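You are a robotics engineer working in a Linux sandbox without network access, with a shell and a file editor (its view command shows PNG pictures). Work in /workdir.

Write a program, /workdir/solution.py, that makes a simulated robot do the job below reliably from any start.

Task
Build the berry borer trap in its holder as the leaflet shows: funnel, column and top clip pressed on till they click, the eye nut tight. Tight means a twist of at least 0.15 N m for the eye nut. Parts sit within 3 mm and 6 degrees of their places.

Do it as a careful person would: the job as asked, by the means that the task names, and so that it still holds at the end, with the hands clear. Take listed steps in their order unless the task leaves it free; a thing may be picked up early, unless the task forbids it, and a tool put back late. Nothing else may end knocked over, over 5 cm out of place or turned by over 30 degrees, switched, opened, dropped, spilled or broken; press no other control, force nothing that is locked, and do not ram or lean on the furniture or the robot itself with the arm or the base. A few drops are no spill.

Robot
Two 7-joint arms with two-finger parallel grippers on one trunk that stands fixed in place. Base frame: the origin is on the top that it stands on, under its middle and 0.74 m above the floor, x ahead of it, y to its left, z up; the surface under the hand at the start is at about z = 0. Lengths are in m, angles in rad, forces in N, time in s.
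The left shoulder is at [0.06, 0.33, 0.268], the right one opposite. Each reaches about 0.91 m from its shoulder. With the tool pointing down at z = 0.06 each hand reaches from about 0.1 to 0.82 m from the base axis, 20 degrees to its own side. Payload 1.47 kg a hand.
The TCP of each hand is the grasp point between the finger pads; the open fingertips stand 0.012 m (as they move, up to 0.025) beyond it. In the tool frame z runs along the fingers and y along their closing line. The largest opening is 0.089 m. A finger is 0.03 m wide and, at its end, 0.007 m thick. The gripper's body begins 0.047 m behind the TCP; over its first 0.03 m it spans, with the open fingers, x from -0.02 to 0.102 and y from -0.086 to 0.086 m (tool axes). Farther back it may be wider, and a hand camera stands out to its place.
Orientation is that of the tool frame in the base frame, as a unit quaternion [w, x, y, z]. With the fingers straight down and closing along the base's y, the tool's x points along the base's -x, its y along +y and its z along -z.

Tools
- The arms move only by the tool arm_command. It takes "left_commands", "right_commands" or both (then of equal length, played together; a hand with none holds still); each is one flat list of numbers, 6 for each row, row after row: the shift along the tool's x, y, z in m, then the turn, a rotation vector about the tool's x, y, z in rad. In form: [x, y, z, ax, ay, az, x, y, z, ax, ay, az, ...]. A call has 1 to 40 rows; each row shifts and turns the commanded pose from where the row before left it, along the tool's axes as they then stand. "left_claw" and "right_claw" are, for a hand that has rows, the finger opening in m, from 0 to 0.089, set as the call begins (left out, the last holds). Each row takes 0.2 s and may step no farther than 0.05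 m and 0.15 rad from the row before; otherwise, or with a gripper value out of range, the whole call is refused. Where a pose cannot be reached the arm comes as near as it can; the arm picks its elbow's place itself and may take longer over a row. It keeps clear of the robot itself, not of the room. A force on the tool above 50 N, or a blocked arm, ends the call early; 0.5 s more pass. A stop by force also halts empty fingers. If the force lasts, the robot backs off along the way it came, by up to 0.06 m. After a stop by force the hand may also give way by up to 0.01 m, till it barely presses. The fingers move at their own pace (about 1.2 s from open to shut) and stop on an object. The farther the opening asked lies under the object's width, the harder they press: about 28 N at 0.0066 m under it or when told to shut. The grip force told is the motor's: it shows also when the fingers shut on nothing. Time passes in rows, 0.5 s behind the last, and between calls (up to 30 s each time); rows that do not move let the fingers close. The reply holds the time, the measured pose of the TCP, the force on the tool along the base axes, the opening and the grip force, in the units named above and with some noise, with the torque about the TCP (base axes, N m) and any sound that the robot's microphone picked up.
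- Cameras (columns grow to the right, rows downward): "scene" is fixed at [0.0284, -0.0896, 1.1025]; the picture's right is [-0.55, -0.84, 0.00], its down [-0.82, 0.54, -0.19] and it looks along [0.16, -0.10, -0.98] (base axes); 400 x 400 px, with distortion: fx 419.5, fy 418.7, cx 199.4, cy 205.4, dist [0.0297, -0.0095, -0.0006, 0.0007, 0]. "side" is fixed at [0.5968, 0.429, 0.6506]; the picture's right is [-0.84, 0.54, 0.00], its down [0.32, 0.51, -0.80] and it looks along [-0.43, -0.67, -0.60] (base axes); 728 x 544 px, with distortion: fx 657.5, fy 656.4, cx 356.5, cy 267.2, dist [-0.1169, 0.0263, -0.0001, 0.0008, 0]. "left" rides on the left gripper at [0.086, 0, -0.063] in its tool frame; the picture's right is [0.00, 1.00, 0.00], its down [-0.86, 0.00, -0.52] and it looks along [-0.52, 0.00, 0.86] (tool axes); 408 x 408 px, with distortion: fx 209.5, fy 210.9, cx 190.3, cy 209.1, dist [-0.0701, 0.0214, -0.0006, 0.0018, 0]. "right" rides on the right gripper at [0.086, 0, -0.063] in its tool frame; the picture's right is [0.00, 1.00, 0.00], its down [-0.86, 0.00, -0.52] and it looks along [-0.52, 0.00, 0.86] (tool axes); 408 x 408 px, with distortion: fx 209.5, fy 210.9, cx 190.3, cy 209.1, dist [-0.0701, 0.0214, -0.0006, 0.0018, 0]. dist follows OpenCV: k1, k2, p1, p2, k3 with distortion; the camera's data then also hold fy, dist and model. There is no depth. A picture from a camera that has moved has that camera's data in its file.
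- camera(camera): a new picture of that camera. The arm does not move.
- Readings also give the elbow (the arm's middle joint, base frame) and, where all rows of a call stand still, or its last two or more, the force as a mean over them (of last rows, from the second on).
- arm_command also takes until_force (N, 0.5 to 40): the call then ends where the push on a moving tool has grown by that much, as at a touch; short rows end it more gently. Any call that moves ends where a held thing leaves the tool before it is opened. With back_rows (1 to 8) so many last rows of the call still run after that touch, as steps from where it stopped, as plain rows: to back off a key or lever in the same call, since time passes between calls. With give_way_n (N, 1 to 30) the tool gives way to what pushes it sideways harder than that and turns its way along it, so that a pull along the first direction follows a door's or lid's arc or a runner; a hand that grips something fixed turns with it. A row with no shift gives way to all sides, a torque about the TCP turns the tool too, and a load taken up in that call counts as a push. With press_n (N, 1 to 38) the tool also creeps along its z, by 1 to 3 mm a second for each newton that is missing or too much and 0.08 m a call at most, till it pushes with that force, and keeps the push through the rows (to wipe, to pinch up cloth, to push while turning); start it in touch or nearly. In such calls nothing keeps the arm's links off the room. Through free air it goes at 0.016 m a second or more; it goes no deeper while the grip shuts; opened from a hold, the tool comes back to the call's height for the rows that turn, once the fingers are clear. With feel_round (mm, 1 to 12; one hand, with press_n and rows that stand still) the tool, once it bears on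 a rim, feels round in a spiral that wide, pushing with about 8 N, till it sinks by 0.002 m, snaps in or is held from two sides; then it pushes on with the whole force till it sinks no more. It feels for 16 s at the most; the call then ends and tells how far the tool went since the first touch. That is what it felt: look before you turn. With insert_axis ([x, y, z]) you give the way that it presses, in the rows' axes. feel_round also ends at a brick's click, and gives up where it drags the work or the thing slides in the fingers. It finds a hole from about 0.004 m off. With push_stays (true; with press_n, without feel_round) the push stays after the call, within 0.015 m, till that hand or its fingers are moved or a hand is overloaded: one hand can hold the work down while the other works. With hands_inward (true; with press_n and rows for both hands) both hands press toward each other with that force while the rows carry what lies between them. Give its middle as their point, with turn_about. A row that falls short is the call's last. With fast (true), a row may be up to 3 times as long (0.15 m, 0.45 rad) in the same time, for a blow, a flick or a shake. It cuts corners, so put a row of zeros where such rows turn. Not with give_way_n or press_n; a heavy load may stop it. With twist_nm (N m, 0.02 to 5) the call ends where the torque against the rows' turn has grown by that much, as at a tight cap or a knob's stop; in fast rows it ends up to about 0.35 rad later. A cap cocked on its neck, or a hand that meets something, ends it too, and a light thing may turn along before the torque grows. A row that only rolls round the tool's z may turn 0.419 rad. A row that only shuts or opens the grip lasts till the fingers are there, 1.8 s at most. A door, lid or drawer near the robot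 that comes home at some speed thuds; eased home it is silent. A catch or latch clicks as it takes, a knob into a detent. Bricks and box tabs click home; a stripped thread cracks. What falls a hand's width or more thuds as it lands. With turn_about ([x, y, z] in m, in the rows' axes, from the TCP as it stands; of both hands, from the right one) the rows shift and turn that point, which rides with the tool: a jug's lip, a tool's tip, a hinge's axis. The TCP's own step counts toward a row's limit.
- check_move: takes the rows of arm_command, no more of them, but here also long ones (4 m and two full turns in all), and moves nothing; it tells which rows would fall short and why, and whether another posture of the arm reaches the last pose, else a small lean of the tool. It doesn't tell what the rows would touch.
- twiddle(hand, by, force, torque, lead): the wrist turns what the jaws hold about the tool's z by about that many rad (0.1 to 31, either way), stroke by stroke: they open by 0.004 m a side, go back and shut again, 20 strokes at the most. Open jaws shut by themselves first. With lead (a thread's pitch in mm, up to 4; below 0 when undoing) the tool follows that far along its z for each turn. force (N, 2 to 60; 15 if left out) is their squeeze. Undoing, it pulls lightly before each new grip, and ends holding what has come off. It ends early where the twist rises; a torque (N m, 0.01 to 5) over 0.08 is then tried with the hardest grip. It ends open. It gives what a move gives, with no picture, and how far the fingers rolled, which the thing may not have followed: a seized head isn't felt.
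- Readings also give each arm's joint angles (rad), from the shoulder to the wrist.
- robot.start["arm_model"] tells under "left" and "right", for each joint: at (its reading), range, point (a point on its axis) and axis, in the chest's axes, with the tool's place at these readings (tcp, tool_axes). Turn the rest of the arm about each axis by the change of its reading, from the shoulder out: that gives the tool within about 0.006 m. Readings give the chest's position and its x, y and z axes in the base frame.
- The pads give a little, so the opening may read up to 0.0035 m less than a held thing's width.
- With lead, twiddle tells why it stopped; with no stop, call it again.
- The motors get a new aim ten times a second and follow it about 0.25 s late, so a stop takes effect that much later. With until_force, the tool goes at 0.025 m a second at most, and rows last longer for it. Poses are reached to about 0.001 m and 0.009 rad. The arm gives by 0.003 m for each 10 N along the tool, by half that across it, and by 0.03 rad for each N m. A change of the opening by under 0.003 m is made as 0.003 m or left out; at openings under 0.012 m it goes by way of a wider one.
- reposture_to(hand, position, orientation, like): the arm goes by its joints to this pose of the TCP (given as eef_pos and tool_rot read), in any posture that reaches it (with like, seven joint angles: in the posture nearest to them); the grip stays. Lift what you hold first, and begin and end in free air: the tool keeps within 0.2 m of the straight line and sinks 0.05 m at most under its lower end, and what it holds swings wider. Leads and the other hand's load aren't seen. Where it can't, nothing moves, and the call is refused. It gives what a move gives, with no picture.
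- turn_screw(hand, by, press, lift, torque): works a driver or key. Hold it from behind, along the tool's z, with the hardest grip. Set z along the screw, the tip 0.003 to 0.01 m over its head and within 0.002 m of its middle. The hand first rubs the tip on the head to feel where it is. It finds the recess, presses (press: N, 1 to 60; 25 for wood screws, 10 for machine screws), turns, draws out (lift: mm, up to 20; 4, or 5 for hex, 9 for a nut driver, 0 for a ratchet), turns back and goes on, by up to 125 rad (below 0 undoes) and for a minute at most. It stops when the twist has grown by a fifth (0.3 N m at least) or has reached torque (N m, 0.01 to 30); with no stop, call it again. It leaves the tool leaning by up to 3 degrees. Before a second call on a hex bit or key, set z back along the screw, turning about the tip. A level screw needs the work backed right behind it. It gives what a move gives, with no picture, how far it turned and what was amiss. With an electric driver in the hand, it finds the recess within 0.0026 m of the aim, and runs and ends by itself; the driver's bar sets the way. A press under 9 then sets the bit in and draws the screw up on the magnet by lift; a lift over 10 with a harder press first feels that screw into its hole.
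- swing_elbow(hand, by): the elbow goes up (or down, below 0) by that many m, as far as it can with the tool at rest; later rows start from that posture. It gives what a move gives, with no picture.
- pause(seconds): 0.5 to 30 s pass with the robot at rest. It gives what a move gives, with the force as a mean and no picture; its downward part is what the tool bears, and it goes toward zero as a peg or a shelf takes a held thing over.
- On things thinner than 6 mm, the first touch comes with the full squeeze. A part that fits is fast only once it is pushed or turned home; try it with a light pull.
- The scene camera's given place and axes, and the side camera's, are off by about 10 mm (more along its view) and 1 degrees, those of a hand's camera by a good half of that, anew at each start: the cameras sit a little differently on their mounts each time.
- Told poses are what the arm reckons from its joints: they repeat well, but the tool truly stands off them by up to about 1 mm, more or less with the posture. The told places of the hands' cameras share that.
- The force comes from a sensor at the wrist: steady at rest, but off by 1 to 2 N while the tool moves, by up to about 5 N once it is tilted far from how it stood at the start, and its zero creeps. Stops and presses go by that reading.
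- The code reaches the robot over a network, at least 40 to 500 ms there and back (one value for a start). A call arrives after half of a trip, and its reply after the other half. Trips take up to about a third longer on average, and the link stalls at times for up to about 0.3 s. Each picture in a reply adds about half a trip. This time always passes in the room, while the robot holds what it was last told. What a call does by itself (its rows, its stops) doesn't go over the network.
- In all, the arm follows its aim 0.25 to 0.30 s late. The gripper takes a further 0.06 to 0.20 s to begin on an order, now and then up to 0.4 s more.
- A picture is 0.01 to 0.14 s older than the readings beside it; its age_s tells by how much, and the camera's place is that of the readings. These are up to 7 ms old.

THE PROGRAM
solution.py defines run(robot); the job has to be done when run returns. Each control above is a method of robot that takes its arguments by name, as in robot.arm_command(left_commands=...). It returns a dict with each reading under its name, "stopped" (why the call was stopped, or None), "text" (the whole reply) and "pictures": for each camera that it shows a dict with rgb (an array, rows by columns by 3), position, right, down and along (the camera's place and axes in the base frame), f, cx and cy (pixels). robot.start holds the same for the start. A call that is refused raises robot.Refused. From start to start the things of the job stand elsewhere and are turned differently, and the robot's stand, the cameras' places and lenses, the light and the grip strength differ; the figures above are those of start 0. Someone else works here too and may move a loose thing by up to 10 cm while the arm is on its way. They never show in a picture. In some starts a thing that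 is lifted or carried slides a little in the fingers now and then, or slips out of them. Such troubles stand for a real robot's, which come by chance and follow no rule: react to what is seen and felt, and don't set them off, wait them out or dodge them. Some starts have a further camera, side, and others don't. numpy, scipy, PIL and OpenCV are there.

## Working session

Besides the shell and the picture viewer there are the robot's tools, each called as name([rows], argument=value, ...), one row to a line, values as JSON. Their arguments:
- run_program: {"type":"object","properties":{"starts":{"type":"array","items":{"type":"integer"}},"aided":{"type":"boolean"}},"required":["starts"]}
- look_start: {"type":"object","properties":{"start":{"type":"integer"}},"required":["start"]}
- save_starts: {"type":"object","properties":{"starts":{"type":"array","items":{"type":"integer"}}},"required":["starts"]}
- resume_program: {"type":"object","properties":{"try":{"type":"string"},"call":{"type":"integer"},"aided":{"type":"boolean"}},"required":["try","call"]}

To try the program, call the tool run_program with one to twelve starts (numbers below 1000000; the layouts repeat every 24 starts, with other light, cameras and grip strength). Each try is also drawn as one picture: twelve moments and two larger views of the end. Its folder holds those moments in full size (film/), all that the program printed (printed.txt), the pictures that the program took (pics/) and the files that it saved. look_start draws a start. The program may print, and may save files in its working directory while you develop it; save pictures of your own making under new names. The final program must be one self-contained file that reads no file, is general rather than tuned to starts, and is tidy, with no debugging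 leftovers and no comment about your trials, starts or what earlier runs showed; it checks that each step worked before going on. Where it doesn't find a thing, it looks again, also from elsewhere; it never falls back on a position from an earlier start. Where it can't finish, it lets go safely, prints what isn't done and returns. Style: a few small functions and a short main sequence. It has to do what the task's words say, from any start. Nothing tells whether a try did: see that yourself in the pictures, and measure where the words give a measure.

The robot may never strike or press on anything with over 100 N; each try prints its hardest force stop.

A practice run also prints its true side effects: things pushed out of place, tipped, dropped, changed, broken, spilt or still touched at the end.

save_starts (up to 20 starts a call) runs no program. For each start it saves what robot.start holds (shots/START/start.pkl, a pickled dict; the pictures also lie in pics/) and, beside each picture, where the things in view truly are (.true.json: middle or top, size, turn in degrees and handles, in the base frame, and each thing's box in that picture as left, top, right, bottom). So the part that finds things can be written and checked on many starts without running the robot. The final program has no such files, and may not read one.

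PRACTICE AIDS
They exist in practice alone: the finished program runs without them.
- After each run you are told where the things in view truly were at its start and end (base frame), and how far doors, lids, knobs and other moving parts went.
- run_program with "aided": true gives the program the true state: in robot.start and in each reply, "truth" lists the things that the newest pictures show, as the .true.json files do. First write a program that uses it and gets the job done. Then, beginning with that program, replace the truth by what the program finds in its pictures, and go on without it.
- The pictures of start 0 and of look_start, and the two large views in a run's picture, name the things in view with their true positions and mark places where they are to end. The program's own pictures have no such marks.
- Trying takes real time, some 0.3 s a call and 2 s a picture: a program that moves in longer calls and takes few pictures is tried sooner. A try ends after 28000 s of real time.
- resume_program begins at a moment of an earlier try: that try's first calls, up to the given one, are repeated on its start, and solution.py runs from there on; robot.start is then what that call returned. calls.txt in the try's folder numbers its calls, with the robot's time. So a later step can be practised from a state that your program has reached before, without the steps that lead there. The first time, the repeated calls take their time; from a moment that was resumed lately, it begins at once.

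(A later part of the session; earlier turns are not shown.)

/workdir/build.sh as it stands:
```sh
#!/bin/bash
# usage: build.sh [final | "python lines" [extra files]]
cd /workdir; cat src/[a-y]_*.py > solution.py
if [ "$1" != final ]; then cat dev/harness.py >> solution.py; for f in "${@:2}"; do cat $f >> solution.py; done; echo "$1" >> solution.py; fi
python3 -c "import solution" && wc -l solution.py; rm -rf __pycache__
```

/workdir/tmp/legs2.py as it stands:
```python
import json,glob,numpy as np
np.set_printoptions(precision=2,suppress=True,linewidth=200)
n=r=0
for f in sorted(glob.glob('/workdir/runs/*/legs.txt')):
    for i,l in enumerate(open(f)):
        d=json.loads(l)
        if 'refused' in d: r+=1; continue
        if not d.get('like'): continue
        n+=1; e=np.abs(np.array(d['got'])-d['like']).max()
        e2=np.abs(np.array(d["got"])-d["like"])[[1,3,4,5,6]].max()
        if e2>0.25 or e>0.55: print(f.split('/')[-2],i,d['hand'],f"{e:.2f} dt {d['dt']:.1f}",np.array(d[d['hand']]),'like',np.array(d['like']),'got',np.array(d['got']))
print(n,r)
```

run_program(starts=[420,424,425,426,427,428,429,430,431,432,433,434])

```text
start 420: the program ran to its end; ended at 970 s after 467 calls; force stops 0; side effects: none; picture: runs/068_start420/film.png
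truly, at the start (base frame, m): catch jar middle [0.252, -0.399, 0.031], turned -25.0 degrees; lift strainer middle [-0.051, -0.082, 0.039], turned 120.0 degrees; trap vane middle [0.462, -0.382, 0.04], turned -44.0 degrees; trap vane middle [0.487, -0.356, 0.04], turned -44.0 degrees; trap vane middle [0.512, -0.33, 0.04], turned -44.0 degrees; trap vane middle [0.537, -0.305, 0.04], turned -44.0 degrees; lure vial middle [0.382, -0.322, 0.026], turned -44.0 degrees; rain roof middle [0.565, -0.603, 0.016], turned -39.0 degrees; trap funnel middle [0.225, -0.064, 0.038], turned 71.0 degrees; slotted column middle [0.371, -0.496, 0.018], turned 120.0 degrees; top clip middle [0.467, -0.196, 0.029], turned 134.0 degrees; eye nut middle [0.064, -0.123, 0.008], turned 102.0 degrees; leaflet middle [0.462, 0.057, 0.133], turned -41.0 degrees
truly, at the end (base frame, m): catch jar middle [0.316, -0.225, 0.039], turned -46.0 degrees; lift strainer middle [0.316, -0.225, 0.051], turned 45.0 degrees; trap vane middle [0.343, -0.198, 0.146], turned -136.0 degrees; trap vane middle [0.29, -0.198, 0.146], turned -46.0 degrees; trap vane middle [0.29, -0.251, 0.146], turned 45.0 degrees; trap vane middle [0.342, -0.251, 0.146], turned -45.0 degrees; lure vial middle [0.315, -0.225, 0.184], turned -34.0 degrees; rain roof middle [0.316, -0.224, 0.219], turned -98.0 degrees; trap funnel middle [0.316, -0.225, 0.098], turned 44.0 degrees; slotted column middle [0.316, -0.225, 0.153], turned -46.0 degrees; top clip middle [0.316, -0.225, 0.214], turned 135.0 degrees; eye nut middle [0.316, -0.225, 0.253], turned 94.0 degrees

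start 424: the program ran to its end; ended at 980 s after 466 calls; force stops 0; side effects: none; picture: runs/068_start424/film.png
truly, at the start (base frame, m): catch jar middle [0.339, -0.053, 0.031], turned 170.0 degrees; lift strainer middle [0.39, -0.21, 0.039], turned 120.0 degrees; trap vane middle [0.29, -0.444, 0.04], turned -87.0 degrees; trap vane middle [0.325, -0.442, 0.04], turned -87.0 degrees; trap vane middle [0.361, -0.441, 0.04], turned -87.0 degrees; trap vane middle [0.397, -0.439, 0.04], turned -87.0 degrees; lure vial middle [0.379, -0.139, 0.026], turned -85.0 degrees; rain roof middle [0.272, -0.656, 0.016], turned -37.0 degrees; trap funnel middle [0.137, 0.046, 0.038], turned 6.0 degrees; slotted column middle [0.152, -0.236, 0.018], turned -49.0 degrees; top clip middle [0.233, -0.086, 0.029], turned 115.0 degrees; eye nut middle [0.298, 0.075, 0.008], turned -37.0 degrees; leaflet middle [0.599, -0.229, 0.133], turned -78.0 degrees
truly, at the end (base frame, m): catch jar middle [0.291, -0.229, 0.039], turned -179.0 degrees; lift strainer middle [0.291, -0.229, 0.051], turned 91.0 degrees; trap vane middle [0.291, -0.266, 0.146], turned -89.0 degrees; trap vane middle [0.253, -0.229, 0.146], turned 1.0 degrees; trap vane middle [0.29, -0.192, 0.146], turned -88.0 degrees; trap vane middle [0.328, -0.228, 0.146], turned 1.0 degrees; lure vial middle [0.29, -0.23, 0.184], turned -91.0 degrees; rain roof middle [0.291, -0.229, 0.219], turned 48.0 degrees; trap funnel middle [0.291, -0.229, 0.098], turned 1.0 degrees; slotted column middle [0.291, -0.229, 0.153], turned 91.0 degrees; top clip middle [0.291, -0.229, 0.214], turned 91.0 degrees; eye nut middle [0.291, -0.229, 0.253], turned 153.0 degrees
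the right hand got no hold of the column
the top clip is not where it was
the top clip is not where it was

start 425: the program ran to its end; ended at 913 s after 472 calls; force stops 0; side effects: none; picture: runs/068_start425/film.png
truly, at the start (base frame, m): catch jar middle [0.376, 0.128, 0.031], turned -146.0 degrees; lift strainer middle [0.326, -0.05, 0.039], turned -96.0 degrees; trap vane middle [0.243, -0.387, 0.04], turned -93.0 degrees; trap vane middle [0.279, -0.389, 0.04], turned -93.0 degrees; trap vane middle [0.315, -0.39, 0.04], turned -93.0 degrees; trap vane middle [0.351, -0.392, 0.04], turned -93.0 degrees; lure vial middle [0.193, -0.087, 0.026], turned -66.0 degrees; rain roof middle [0.111, -0.501, 0.016], turned 23.0 degrees; trap funnel middle [0.135, 0.122, 0.038], turned -97.0 degrees; slotted column middle [0.328, -0.28, 0.018], turned 116.0 degrees; top clip middle [0.251, -0.002, 0.029], turned 163.0 degrees; eye nut middle [0.353, 0.211, 0.008], turned 96.0 degrees; leaflet middle [0.57, -0.098, 0.133], turned -83.0 degrees
truly, at the end (base frame, m): catch jar middle [0.264, -0.173, 0.039], turned 176.0 degrees; lift strainer middle [0.264, -0.173, 0.051], turned -94.0 degrees; trap vane middle [0.261, -0.21, 0.146], turned -95.0 degrees; trap vane middle [0.228, -0.17, 0.146], turned -5.0 degrees; trap vane middle [0.267, -0.135, 0.146], turned -94.0 degrees; trap vane middle [0.301, -0.175, 0.146], turned -5.0 degrees; lure vial middle [0.265, -0.172, 0.184], turned -103.0 degrees; rain roof middle [0.264, -0.173, 0.219], turned 114.0 degrees; trap funnel middle [0.264, -0.173, 0.098], turned 175.0 degrees; slotted column middle [0.264, -0.173, 0.153], turned 85.0 degrees; top clip middle [0.264, -0.173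, 0.214], turned 85.0 degrees; eye nut middle [0.264, -0.173, 0.253], turned 177.0 degrees
the top clip catches 10 mm above its seat

start 426: the program ran to its end; ended at 931 s after 420 calls; force stops 0; side effects: none; picture: runs/068_start426/film.png
truly, at the start (base frame, m): catch jar middle [0.134, -0.077, 0.031], turned 42.0 degrees; lift strainer middle [0.297, 0.131, 0.039], turned -10.0 degrees; trap vane middle [0.27, -0.287, 0.04], turned -88.0 degrees; trap vane middle [0.306, -0.286, 0.04], turned -88.0 degrees; trap vane middle [0.342, -0.285, 0.04], turned -88.0 degrees; trap vane middle [0.378, -0.284, 0.04], turned -88.0 degrees; lure vial middle [0.374, -0.073, 0.026], turned -30.0 degrees; rain roof middle [0.219, -0.431, 0.016], turned -114.0 degrees; trap funnel middle [0.074, 0.149, 0.038], turned 10.0 degrees; slotted column middle [0.511, -0.269, 0.018], turned 115.0 degrees; top clip middle [0.242, -0.179, 0.029], turned -163.0 degrees; eye nut middle [0.318, 0.022, 0.008], turned 70.0 degrees; leaflet middle [0.569, 0.046, 0.133], turned -93.0 degrees
truly, at the end (base frame, m): catch jar middle [0.276, -0.072, 0.039], turned 90.0 degrees; lift strainer middle [0.275, -0.072, 0.051], turned 0.0 degrees; trap vane middle [0.276, -0.108, 0.146], turned 90.0 degrees; trap vane middle [0.239, -0.072, 0.146], turned 1.0 degrees; trap vane middle [0.276, -0.035, 0.146], turned -90.0 degrees; trap vane middle [0.313, -0.071, 0.146], turned 0.0 degrees; lure vial middle [0.276, -0.072, 0.184], turned -55.0 degrees; rain roof middle [0.275, -0.072, 0.219], turned -26.0 degrees; trap funnel middle [0.276, -0.072, 0.098], turned 0.0 degrees; slotted column middle [0.276, -0.072, 0.153], turned 90.0 degrees; top clip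 middle [0.276, -0.072, 0.214], turned -180.0 degrees; eye nut middle [0.276, -0.072, 0.253], turned 44.0 degrees

start 427: the program ran to its end; ended at 987 s after 490 calls; force stops 0; side effects: none; picture: runs/068_start427/film.png
truly, at the start (base frame, m): catch jar middle [0.423, -0.217, 0.031], turned -54.0 degrees; lift strainer middle [0.141, -0.089, 0.039], turned -77.0 degrees; trap vane middle [0.496, -0.304, 0.04], turned -39.0 degrees; trap vane middle [0.518, -0.275, 0.04], turned -39.0 degrees; trap vane middle [0.541, -0.247, 0.04], turned -39.0 degrees; trap vane middle [0.564, -0.219, 0.04], turned -39.0 degrees; lure vial middle [0.57, -0.159, 0.026], turned 142.0 degrees; rain roof middle [0.433, -0.41, 0.016], turned 28.0 degrees; trap funnel middle [0.07, 0.126, 0.038], turned 125.0 degrees; slotted column middle [0.472, -0.116, 0.018], turned 20.0 degrees; top clip middle [0.691, -0.337, 0.029], turned -160.0 degrees; eye nut middle [0.356, -0.047, 0.008], turned -60.0 degrees; leaflet middle [0.524, 0.063, 0.133], turned -40.0 degrees
truly, at the end (base frame, m): catch jar middle [0.335, -0.16, 0.039], turned -40.0 degrees; lift strainer middle [0.336, -0.161, 0.051], turned -41.0 degrees; trap vane middle [0.307, -0.137, 0.146], turned -41.0 degrees; trap vane middle [0.311, -0.189, 0.146], turned 49.0 degrees; trap vane middle [0.364, -0.185, 0.146], turned -40.0 degrees; trap vane middle [0.359, -0.132, 0.146], turned 49.0 degrees; lure vial middle [0.335, -0.161, 0.184], turned 133.0 degrees; rain roof middle [0.336, -0.16, 0.219], turned 79.0 degrees; trap funnel middle [0.335, -0.16, 0.098], turned 140.0 degrees; slotted column middle [0.335, -0.16, 0.153], turned -130.0 degrees; top clip middle [0.335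, -0.16, 0.214], turned -130.0 degrees; eye nut middle [0.335, -0.16, 0.253], turned -82.0 degrees; leaflet middle [0.524, 0.063, 0.133], turned -40.0 degrees
the right hand got no hold of the column
the right hand got no hold of the column
the right hand got no hold of the column
the right hand got no hold of the column
the right hand got no hold of the column
the right hand got no hold of the eye nut

start 428: the program ran to its end; ended at 948 s after 438 calls; force stops 0; side effects: none; picture: runs/068_start428/film.png
truly, at the start (base frame, m): catch jar middle [0.202, -0.062, 0.031], turned 160.0 degrees; lift strainer middle [0.447, -0.28, 0.039], turned -103.0 degrees; trap vane middle [0.273, -0.467, 0.04], turned -92.0 degrees; trap vane middle [0.309, -0.469, 0.04], turned -92.0 degrees; trap vane middle [0.345, -0.47, 0.04], turned -92.0 degrees; trap vane middle [0.381, -0.471, 0.04], turned -92.0 degrees; lure vial middle [0.356, -0.251, 0.026], turned -158.0 degrees; rain roof middle [0.268, -0.636, 0.016], turned -87.0 degrees; trap funnel middle [0.324, 0.086, 0.038], turned -83.0 degrees; slotted column middle [0.422, -0.149, 0.018], turned 25.0 degrees; top clip middle [0.412, -0.355, 0.029], turned -22.0 degrees; eye nut middle [0.402, -0.066, 0.008], turned 70.0 degrees; leaflet middle [0.626, -0.335, 0.133], turned -86.0 degrees
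truly, at the end (base frame, m): catch jar middle [0.291, -0.253, 0.039], turned 176.0 degrees; lift strainer middle [0.29, -0.253, 0.051], turned -93.0 degrees; trap vane middle [0.328, -0.255, 0.146], turned -4.0 degrees; trap vane middle [0.293, -0.216, 0.146], turned 87.0 degrees; trap vane middle [0.253, -0.25, 0.146], turned -4.0 degrees; trap vane middle [0.289, -0.29, 0.146], turned -93.0 degrees; lure vial middle [0.29, -0.252, 0.184], turned -143.0 degrees; rain roof middle [0.29, -0.253, 0.219], turned -7.0 degrees; trap funnel middle [0.291, -0.253, 0.098], turned -93.0 degrees; slotted column middle [0.291, -0.253, 0.153], turned 87.0 degrees; top clip middle [0.291, -0.253, 0.214], turned -4.0 degrees; eye nut middle [0.291, -0.253, 0.253], turned 29.0 degrees
the vane is not where it was

start 429: the program ran to its end; ended at 784 s after 411 calls; force stops 0; side effects: none; picture: runs/068_start429/film.png
truly, at the start (base frame, m): catch jar middle [0.404, -0.216, 0.031], turned 92.0 degrees; lift strainer middle [0.215, -0.078, 0.039], turned 106.0 degrees; trap vane middle [0.71, -0.064, 0.04], turned -3.0 degrees; trap vane middle [0.712, -0.028, 0.04], turned -3.0 degrees; trap vane middle [0.714, 0.008, 0.04], turned -3.0 degrees; trap vane middle [0.716, 0.044, 0.04], turned -3.0 degrees; lure vial middle [0.38, -0.043, 0.026], turned 167.0 degrees; rain roof middle [0.868, -0.231, 0.016], turned -103.0 degrees; trap funnel middle [0.265, 0.169, 0.038], turned 79.0 degrees; slotted column middle [0.7, -0.186, 0.018], turned -20.0 degrees; top clip middle [0.42, -0.141, 0.029], turned -92.0 degrees; eye nut middle [0.049, -0.192, 0.008], turned 8.0 degrees; leaflet middle [0.624, 0.211, 0.133], turned -11.0 degrees
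truly, at the end (base frame, m): catch jar middle [0.496, -0.042, 0.039], turned 85.0 degrees; lift strainer middle [0.496, -0.042, 0.051], turned 85.0 degrees; trap vane middle [0.459, -0.039, 0.146], turned -4.0 degrees; trap vane middle [0.493, -0.079, 0.146], turned 86.0 degrees; trap vane middle [0.533, -0.045, 0.146], turned 176.0 degrees; trap vane middle [0.499, -0.005, 0.146], turned -95.0 degrees; lure vial middle [0.496, -0.042, 0.184], turned 165.0 degrees; rain roof middle [0.496, -0.042, 0.219], turned 27.0 degrees; trap funnel middle [0.496, -0.042, 0.098], turned 85.0 degrees; slotted column middle [0.496, -0.042, 0.153], turned -95.0 degrees; top clip middle [0.496, -0.042, 0.214], turned -95.0 degrees; eye nut middle [0.496, -0.042, 0.253], turned 99.0 degrees; leaflet middle [0.624, 0.211, 0.133], turned -11.0 degrees

start 430: the program ran to its end; ended at 898 s after 425 calls; force stops 0; side effects: none; picture: runs/068_start430/film.png
truly, at the start (base frame, m): catch jar middle [0.128, -0.036, 0.031], turned 60.0 degrees; lift strainer middle [0.247, -0.038, 0.039], turned 142.0 degrees; trap vane middle [0.276, -0.362, 0.04], turned -83.0 degrees; trap vane middle [0.311, -0.357, 0.04], turned -83.0 degrees; trap vane middle [0.347, -0.353, 0.04], turned -83.0 degrees; trap vane middle [0.383, -0.349, 0.04], turned -83.0 degrees; lure vial middle [0.189, -0.28, 0.026], turned -90.0 degrees; rain roof middle [0.512, -0.432, 0.016], turned -3.0 degrees; trap funnel middle [0.191, 0.122, 0.038], turned 11.0 degrees; slotted column middle [0.359, -0.225, 0.018], turned -69.0 degrees; top clip middle [0.208, -0.487, 0.029], turned -29.0 degrees; eye nut middle [0.314, 0.049, 0.008], turned -87.0 degrees; leaflet middle [0.559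, -0.022, 0.133], turned -68.0 degrees
truly, at the end (base frame, m): catch jar middle [0.262, -0.147, 0.039], turned -175.0 degrees; lift strainer middle [0.262, -0.147, 0.051], turned 95.0 degrees; trap vane middle [0.225, -0.15, 0.146], turned 5.0 degrees; trap vane middle [0.266, -0.184, 0.146], turned 95.0 degrees; trap vane middle [0.299, -0.144, 0.146], turned 5.0 degrees; trap vane middle [0.259, -0.11, 0.146], turned -85.0 degrees; lure vial middle [0.262, -0.147, 0.184], turned -109.0 degrees; rain roof middle [0.261, -0.147, 0.219], turned 72.0 degrees; trap funnel middle [0.262, -0.147, 0.098], turned 5.0 degrees; slotted column middle [0.262, -0.147, 0.153], turned -85.0 degrees; top clip middle [0.262, -0.147, 0.214], turned 96.0 degrees; eye nut middle [0.262, -0.147, 0.253], turned 41.0 degrees

start 431: the program ran to its end; ended at 825 s after 408 calls; force stops 0; side effects: none; picture: runs/068_start431/film.png
truly, at the start (base frame, m): catch jar middle [0.089, 0.05, 0.031], turned 160.0 degrees; lift strainer middle [0.102, -0.182, 0.039], turned 14.0 degrees; trap vane middle [0.279, -0.355, 0.04], turned -86.0 degrees; trap vane middle [0.315, -0.353, 0.04], turned -86.0 degrees; trap vane middle [0.351, -0.351, 0.04], turned -86.0 degrees; trap vane middle [0.387, -0.348, 0.04], turned -86.0 degrees; lure vial middle [0.244, -0.06, 0.026], turned 163.0 degrees; rain roof middle [0.29, -0.555, 0.016], turned -96.0 degrees; trap funnel middle [0.338, 0.111, 0.038], turned -79.0 degrees; slotted column middle [0.401, -0.065, 0.018], turned 83.0 degrees; top clip middle [0.372, -0.247, 0.029], turned -34.0 degrees; eye nut middle [0.193, 0.069, 0.008], turned -90.0 degrees; leaflet middle [0.593, -0.091, 0.133], turned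 -99.0 degrees
truly, at the end (base frame, m): catch jar middle [0.276, -0.14, 0.039], turned 93.0 degrees; lift strainer middle [0.277, -0.139, 0.051], turned 3.0 degrees; trap vane middle [0.314, -0.139, 0.146], turned 2.0 degrees; trap vane middle [0.275, -0.103, 0.146], turned -88.0 degrees; trap vane middle [0.24, -0.142, 0.146], turned 3.0 degrees; trap vane middle [0.278, -0.177, 0.146], turned -88.0 degrees; rain roof middle [0.277, -0.14, 0.219], turned -22.0 degrees; trap funnel middle [0.276, -0.14, 0.098], turned -88.0 degrees; slotted column middle [0.276, -0.14, 0.153], turned 92.0 degrees; top clip middle [0.276, -0.14, 0.214], turned 3.0 degrees; eye nut middle [0.276, -0.14, 0.253], turned 46.0 degrees

start 432: the program ran to its end; ended at 820 s after 430 calls; force stops 0; side effects: none; picture: runs/068_start432/film.png
truly, at the start (base frame, m): catch jar middle [0.076, -0.177, 0.031], turned -82.0 degrees; lift strainer middle [0.363, -0.137, 0.039], turned -136.0 degrees; trap vane middle [0.261, -0.43, 0.04], turned -92.0 degrees; trap vane middle [0.297, -0.431, 0.04], turned -92.0 degrees; trap vane middle [0.333, -0.432, 0.04], turned -92.0 degrees; trap vane middle [0.369, -0.434, 0.04], turned -92.0 degrees; lure vial middle [0.215, -0.116, 0.026], turned -127.0 degrees; rain roof middle [0.27, -0.628, 0.016], turned 155.0 degrees; trap funnel middle [0.296, 0.083, 0.038], turned 99.0 degrees; slotted column middle [0.392, -0.321, 0.018], turned 104.0 degrees; top clip middle [0.189, -0.304, 0.029], turned -143.0 degrees; eye nut middle [0.247, -0.065, 0.008], turned 54.0 degrees; leaflet middle [0.579, -0.318, 0.133], turned -103.0 degrees
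truly, at the end (base frame, m): catch jar middle [0.28, -0.215, 0.039], turned -94.0 degrees; lift strainer middle [0.281, -0.216, 0.051], turned 176.0 degrees; trap vane middle [0.283, -0.178, 0.146], turned 87.0 degrees; trap vane middle [0.243, -0.213, 0.146], turned -3.0 degrees; trap vane middle [0.278, -0.253, 0.146], turned -93.0 degrees; trap vane middle [0.318, -0.218, 0.146], turned -3.0 degrees; lure vial middle [0.28, -0.215, 0.184], turned -166.0 degrees; rain roof middle [0.281, -0.215, 0.219], turned -123.0 degrees; trap funnel middle [0.28, -0.215, 0.098], turned 87.0 degrees; slotted column middle [0.28, -0.215, 0.153], turned 177.0 degrees; top clip middle [0.28, -0.215, 0.214], turned 177.0 degrees; eye nut middle [0.28, -0.215, 0.253], turned 75.0 degrees

start 433: the program ran to its end; ended at 885 s after 460 calls; force stops 0; side effects: none; picture: runs/068_start433/film.png
truly, at the start (base frame, m): catch jar middle [0.177, 0.011, 0.031], turned -22.0 degrees; lift strainer middle [0.057, 0.216, 0.039], turned 144.0 degrees; trap vane middle [0.307, -0.252, 0.04], turned -87.0 degrees; trap vane middle [0.343, -0.25, 0.04], turned -87.0 degrees; trap vane middle [0.379, -0.249, 0.04], turned -87.0 degrees; trap vane middle [0.415, -0.247, 0.04], turned -87.0 degrees; lure vial middle [0.241, -0.018, 0.026], turned 30.0 degrees; rain roof middle [0.307, -0.48, 0.016], turned 66.0 degrees; trap funnel middle [0.387, 0.308, 0.038], turned -46.0 degrees; slotted column middle [0.444, -0.117, 0.018], turned 145.0 degrees; top clip middle [0.262, -0.15, 0.029], turned -2.0 degrees; eye nut middle [0.391, 0.028, 0.008], turned 109.0 degrees; leaflet middle [0.636, -0.017, 0.133], turned -79.0 degrees
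truly, at the end (base frame, m): catch jar middle [0.307, -0.037, 0.039], turned 1.0 degrees; lift strainer middle [0.307, -0.037, 0.051], turned 2.0 degrees; trap vane middle [0.345, -0.036, 0.146], turned 2.0 degrees; trap vane middle [0.309, -0.074, 0.146], turned -88.0 degrees; trap vane middle [0.271, -0.038, 0.146], turned 2.0 degrees; trap vane middle [0.306, 0.0, 0.146], turned -88.0 degrees; lure vial middle [0.306, -0.036, 0.184], turned 25.0 degrees; rain roof middle [0.308, -0.037, 0.219], turned 154.0 degrees; trap funnel middle [0.307, -0.037, 0.098], turned -88.0 degrees; slotted column middle [0.307, -0.037, 0.153], turned -178.0 degrees; top clip middle [0.307, -0.037, 0.214], turned -178.0 degrees; eye nut middle [0.307, -0.037, 0.253], turned 51.0 degrees
the rain roof is not where it was

start 434: the program ran to its end; ended at 955 s after 481 calls; force stops 0; side effects: none; picture: runs/068_start434/film.png
truly, at the start (base frame, m): catch jar middle [0.054, 0.123, 0.031], turned -124.0 degrees; lift strainer middle [0.231, -0.133, 0.039], turned -46.0 degrees; trap vane middle [0.271, -0.454, 0.04], turned -91.0 degrees; trap vane middle [0.307, -0.454, 0.04], turned -91.0 degrees; trap vane middle [0.343, -0.455, 0.04], turned -91.0 degrees; trap vane middle [0.379, -0.456, 0.04], turned -91.0 degrees; lure vial middle [0.222, -0.247, 0.026], turned 33.0 degrees; rain roof middle [0.307, -0.609, 0.016], turned 71.0 degrees; trap funnel middle [0.374, 0.024, 0.038], turned -143.0 degrees; slotted column middle [0.386, -0.335, 0.018], turned -73.0 degrees; top clip middle [0.41, -0.201, 0.029], turned -16.0 degrees; eye nut middle [0.085, 0.03, 0.008], turned 1.0 degrees; leaflet middle [0.599, -0.317, 0.133], turned -83.0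 degrees
truly, at the end (base frame, m): catch jar middle [0.287, -0.239, 0.039], turned -93.0 degrees; trap vane middle [0.289, -0.201, 0.146], turned 87.0 degrees; trap vane middle [0.325, -0.241, 0.146], turned 177.0 degrees; trap vane middle [0.286, -0.276, 0.146], turned -93.0 degrees; trap vane middle [0.251, -0.237, 0.146], turned -3.0 degrees; lure vial middle [0.288, -0.239, 0.184], turned -52.0 degrees; rain roof middle [0.288, -0.239, 0.219], turned 131.0 degrees; trap funnel middle [0.287, -0.239, 0.098], turned 177.0 degrees; slotted column middle [0.287, -0.239, 0.153], turned -93.0 degrees; top clip middle [0.287, -0.239, 0.214], turned -3.0 degrees; eye nut middle [0.287, -0.239, 0.253], turned 73.0 degrees
the funnel is not where it was
the column is not where it was
```

```bash
cd /workdir && ./build.sh final; cat /tmp/mv_a.txt | cut -c1-220; python3 tmp/legs2.py | grep "^068"; cat runs/068*/legs.txt | wc -l; cat runs/068*/legs.txt | grep -c refused; grep -n -B9 "no hold" runs/068_start427/trace.txt | grep -v "camera" | cut -c1-210 | head -60; grep -n -B7 "no hold" runs/068_start424/trace.txt | cut -c1-210
```

```text
1863 solution.py
109 L13 top clip [ 0.03 -0.2 ] base 34 12s ref 0 [short]x3 Rx1
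sampled [628]
068_start420 37 left 0.50 dt 2.3 [-0.24 -0.23  0.93  1.78  0.64  1.75  0.66] like [-0.33 -0.94  0.53  1.17  0.28  1.75  1.47] got [ 0.08 -0.7   0.75  1.16 -0.23  1.75  1.78]
068_start420 152 left 0.81 dt 2.5 [ 1.33 -0.23  0.05  2.45 -1.86  0.6  -2.69] like [ 0.79 -0.41  0.    2.27  0.    1.02 -3.4 ] got [ 1.59 -0.54 -0.65  2.25 -0.41  1.1  -3.06]
068_start433 96 right 0.96 dt 1.6 [-0.56 -0.47  0.01  2.81  0.01  0.81  1.61] like [ 0.87 -0.31  0.    1.92 -0.    1.52  1.86] got [-0.09 -0.42  0.02  2.52  0.    1.04  1.69]
1571
11
169-140 repost L present>hand_over>go  t298 p[475.9, -80.4, 235.8] w36.0 F[3.4, -0.6, 0.6] 
170-141 repost R present>hand_over>go  t301 p[482.5, -163.9, 250.6] w0.0 F[-0.6, -0.2, -0.1] 
171-142 arm_co R present>hand_over>open {'right_claw': 0.05} t302 p[483.1, -164.0, 250.5] w49.9 F[-0.7, -0.2, -0.1] 
174-   CASE 15 load column: True ratings [0.47] moved [-0.0, -0.1, 0.0] turned [-0.3, -0.1, 0.4] cpu 0.3
175-145 arm_co R present>hand_over>grasp>grasp>move {'rows': '1:[0.2, 0.6, 13.7][0.3, -0.1, -0.3]'} t304 p[482.9, -151.3, 247.2] w49.9 F[-0.7, 0.0, -0.2] 
176-146 arm_co R present>hand_over>grasp>grasp>touch {'until_force': 6, 'rows': '12:[0.0, -0.0, 56.1][0.0, -0.1, 0.1]'} t307 p[485.4, -117.2, 237.3] w49.9 F[-0.5, -1.0, 0.1] stopped in row 10 (right hand): the 
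177-147 arm_co R present>hand_over>grasp>grasp {'rows': '2:[0.2, 0.5, -49.1][0.1, 0.1, 0.1]'} t308 p[481.5, -164.1, 250.7] w49.9 F[-0.5, -0.1, -0.4] 
178:!! the right hand got no hold of the column
179-148 repost L present>hand_over>go  t312 p[324.5, -7.2, 275.0] w36.0 F[3.5, -1.0, 0.5] 
180-149 repost R present>hand_over>go  t313 p[354.6, -77.7, 311.8] w49.9 F[-0.3, -0.3, -0.1] 
183-   CASE 16 load column: True ratings [0.45] moved [-0.1, -0.5, -0.3] turned [-0.4, 0.0, -0.2] cpu 0.3
184-152 arm_co R present>hand_over>grasp>grasp>move {'rows': '1:[0.5, 0.0, 13.6][0.3, -0.0, 0.3]'} t315 p[352.2, -67.2, 304.1] w49.9 F[-0.4, -0.2, 0.2] 
185-153 arm_co R present>hand_over>grasp>grasp>touch {'until_force': 6, 'rows': '12:[0.1, 0.0, 56.1][0.0, 0.1, -0.0]'} t318 p[344.7, -39.3, 285.5] w50.5 F[-0.4, -1.1, 0.8] stopped in row 10 (right hand): the fo
186-154 arm_co R present>hand_over>grasp>grasp {'rows': '2:[-0.0, 0.8, -48.2][0.2, 0.2, -0.0]'} t319 p[354.2, -78.3, 312.2] w49.9 F[-0.8, 0.0, -0.3] 
187:!! the right hand got no hold of the column
188-155 repost R present>hand_over>go_to_any>make_room>retire>go  t322 p[271.8, -542.4, 350.5] w49.9 F[0.5, -0.3, 0.2] 
189-156 repost L present>hand_over>go  t324 p[409.1, -0.8, 289.8] w36.0 F[4.7, -1.4, 0.6] 
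190-157 repost R present>hand_over>go  t326 p[432.0, -53.4, 352.6] w49.9 F[0.0, 0.0, 0.1] 
193-   CASE 17 load column: True ratings [0.45] moved [-0.0, -0.1, -0.1] turned [0.4, 0.0, 0.2] cpu 0.3
194-160 arm_co R present>hand_over>grasp>grasp>move {'rows': '1:[0.2, -0.6, 14.0][-0.4, -0.1, -0.3]'} t328 p[431.0, -44.6, 341.5] w49.9 F[-0.3, -0.3, 0.3] 
195-161 arm_co R present>hand_over>grasp>grasp>touch {'until_force': 6, 'rows': '12:[0.2, -0.1, 55.9][0.1, -0.0, -0.0]'} t331 p[427.0, -24.4, 314.0] w50.5 F[-0.3, -0.8, 1.1] stopped in row 10 (right hand): the 
196-162 arm_co R present>hand_over>grasp>grasp {'rows': '2:[0.1, 0.3, -48.7][0.3, 0.0, -0.1]'} t332 p[432.2, -54.5, 352.5] w49.9 F[0.1, -0.2, 0.1] 
197:!! the right hand got no hold of the column
198-163 repost L present>hand_over>go  t335 p[397.0, 38.5, 211.0] w36.0 F[4.6, -1.8, 0.8] 
199-164 repost R present>hand_over>go  t337 p[410.4, -34.3, 253.6] w49.9 F[-0.1, 0.0, -0.2] 
202-   CASE 18 load column: True ratings [0.47] moved [0.1, -0.0, 0.3] turned [-0.0, 0.0, 0.0] cpu 0.3
203-167 arm_co R present>hand_over>grasp>grasp>move {'rows': '1:[-0.3, -0.1, 13.8][0.1, 0.1, -0.0]'} t338 p[411.0, -22.5, 246.1] w49.9 F[-0.3, -0.2, 0.1] 
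204-168 arm_co R present>hand_over>grasp>grasp>touch {'until_force': 6, 'rows': '12:[0.0, 0.0, 55.9][0.1, 0.0, -0.0]'} t341 p[411.6, 3.3, 229.3] w49.9 F[-0.3, 0.0, 0.1] stopped in row 9 (right hand): the force 
205-169 arm_co R present>hand_over>grasp>grasp {'rows': '2:[0.6, 0.8, -45.0][-0.0, -0.1, 0.2]'} t342 p[409.3, -34.2, 253.8] w49.9 F[0.0, -0.2, 0.1] 
206:!! the right hand got no hold of the column
207-170 repost L present>hand_over>go  t344 p[330.5, 52.1, 224.8] w36.0 F[5.0, -1.5, 1.1] 
208-171 repost L present>hand_over>go  t347 p[239.0, -50.6, 202.1] w36.0 F[3.4, -0.8, 1.1] 
209-172 repost R present>hand_over>go  t348 p[256.7, -119.6, 249.6] w49.9 F[-0.1, -0.1, 0.2] 
212-   CASE 19 load column: True ratings [0.45] moved [0.4, 0.9, 0.1] turned [-0.2, -0.0, -0.0] cpu 0.4
213-175 arm_co R present>hand_over>grasp>grasp>move {'rows': '1:[-0.8, 0.3, 14.6][0.1, 0.1, 0.1]'} t350 p[255.9, -108.2, 240.2] w49.9 F[-0.2, -0.3, 0.0] 
214-176 arm_co R present>hand_over>grasp>grasp>touch {'until_force': 6, 'rows': '12:[-0.1, 0.1, 56.0][0.1, -0.0, 0.1]'} t353 p[253.0, -81.8, 217.7] w50.5 F[0.0, -1.7, 1.7] stopped in row 10 (right hand): the fo
215-177 arm_co R present>hand_over>grasp>grasp {'rows': '2:[-0.0, 0.1, -48.9][0.3, 0.2, 0.1]'} t354 p[257.1, -118.2, 249.3] w49.9 F[-0.2, -0.1, -0.1] 
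216:!! the right hand got no hold of the column
--
485-407 arm_co R present>hand_over>open {'right_claw': 0.02} t794 p[493.4, -406.5, 195.8] w19.7 F[-0.2, 0.3, -0.3] 
488-   CASE 51 load eye nut: True ratings [0.38, 0.39] moved [-0.6, 0.8, 0.8] turned [0.2, -0.0, 0.4] cpu 0.6
489-410 arm_co R present>hand_over>grasp>grasp>move {'rows': '1:[0.9, 0.3, 14.7][-0.1, -0.1, -0.4]'} t796 p[491.6, -392.1, 196.4] w19.7 F[-0.2, 0.3, -0.4] 
490-411 arm_co R present>hand_over>grasp>grasp>touch {'until_force': 6, 'rows': '12:[0.0, 0.1, 56.1][-0.0, 0.0, -0.0]'} t800 p[486.9, -336.6, 196.9] w20.0 F[0.4, -1.8, 0.2] 
491-412 arm_co R present>hand_over>grasp>grasp>open {'right_claw': 0.0} t801 p[487.7, -336.3, 198.4] w9.3 F[0.8, -2.2, 3.8] 
492-413 arm_co R present>hand_over>grasp>grasp>open {'right_claw': 0.0233} t803 p[487.7, -335.8, 198.7] w23.2 F[-0.3, 0.4, -0.4] 
493-414 arm_co R present>hand_over>grasp>grasp {'rows': '3:[0.1, -1.4, -69.9][-0.2, -0.0, 0.1]'} t804 p[491.2, -405.5, 194.7] w23.2 F[-0.4, 0.4, -0.4] 
494:!! the right hand got no hold of the eye nut
144-118 repost R pick>go  t248 p[204.8, -32.6, 222.5] w50.0 F[0.1, 0.1, -0.1] 
145-119 repost R pick>go  t250 p[128.7, -209.0, 83.5] w50.0 F[-1.4, 1.0, 0.0] 
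146-120 camera R pick>look  
147-   CASE 12 again column: True ratings [0.4] moved [0.5, -0.4, -0.0] turned [0.0, -0.2, 0.0] cpu 0.4
148-121 arm_co R pick>grasp>grasp>move {'rows': '1:[0.3, -0.2, 14.3][-0.3, -0.1, 0.2]'} t252 p[135.4, -216.2, 73.9] w50.0 F[-1.3, 0.5, -0.2] 
149-122 arm_co R pick>grasp>grasp>touch {'until_force': 6, 'rows': '12:[-0.0, -0.1, 56.1][0.0, 0.1, -0.0]'} t254 p[153.6, -237.1, 45.9] w50.0 F[-1.1, 0.5, -0.1] right hand out of reach, approached as far as the
150-123 arm_co R pick>grasp>grasp {'rows': '3:[-0.0, -0.1, -53.1][0.1, 0.2, -0.1]'} t256 p[129.2, -208.9, 83.1] w50.0 F[-1.1, 0.7, -0.1] 
151:!! the right hand got no hold of the column
```

```bash
cd /workdir; ls; cat build.sh; wc -l src/*; grep -n "tucked" -n src/e_arms.py
```

```text
build.sh
dev
old
pics
runs
shots
solution.py
src
start0
tmp
#!/bin/bash
# usage: build.sh [final | "python lines" [extra files]]
cd /workdir; cat src/[a-y]_*.py > solution.py
if [ "$1" != final ]; then cat dev/harness.py >> solution.py; for f in "${@:2}"; do cat $f >> solution.py; done; echo "$1" >> solution.py; fi
python3 -c "import solution" && wc -l solution.py; rm -rf __pycache__
   91 src/a_poses.py
  123 src/b_shapes.py
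  198 src/c_things.py
  358 src/d_sight.py
  362 src/e_arms.py
  204 src/f_cell.py
  527 src/g_job.py
 1863 total
249:        """Postures to travel by: the ends drawn back, up, inward and aside; scattered and tucked ones between them."""
260:        tucked = (a + random.random((count, 1)) * (b - a))[:count // 4]
261:        tucked[:, 1:6] = random.uniform((-0.9, 0, 2.2, 0, 1.0), (-0.3, 0, 2.8, 0, 1.7), (len(tucked), 5))
262:        return np.vstack([q[good], scattered[self.chain.spare(scattered) > 0.07], tucked])
```

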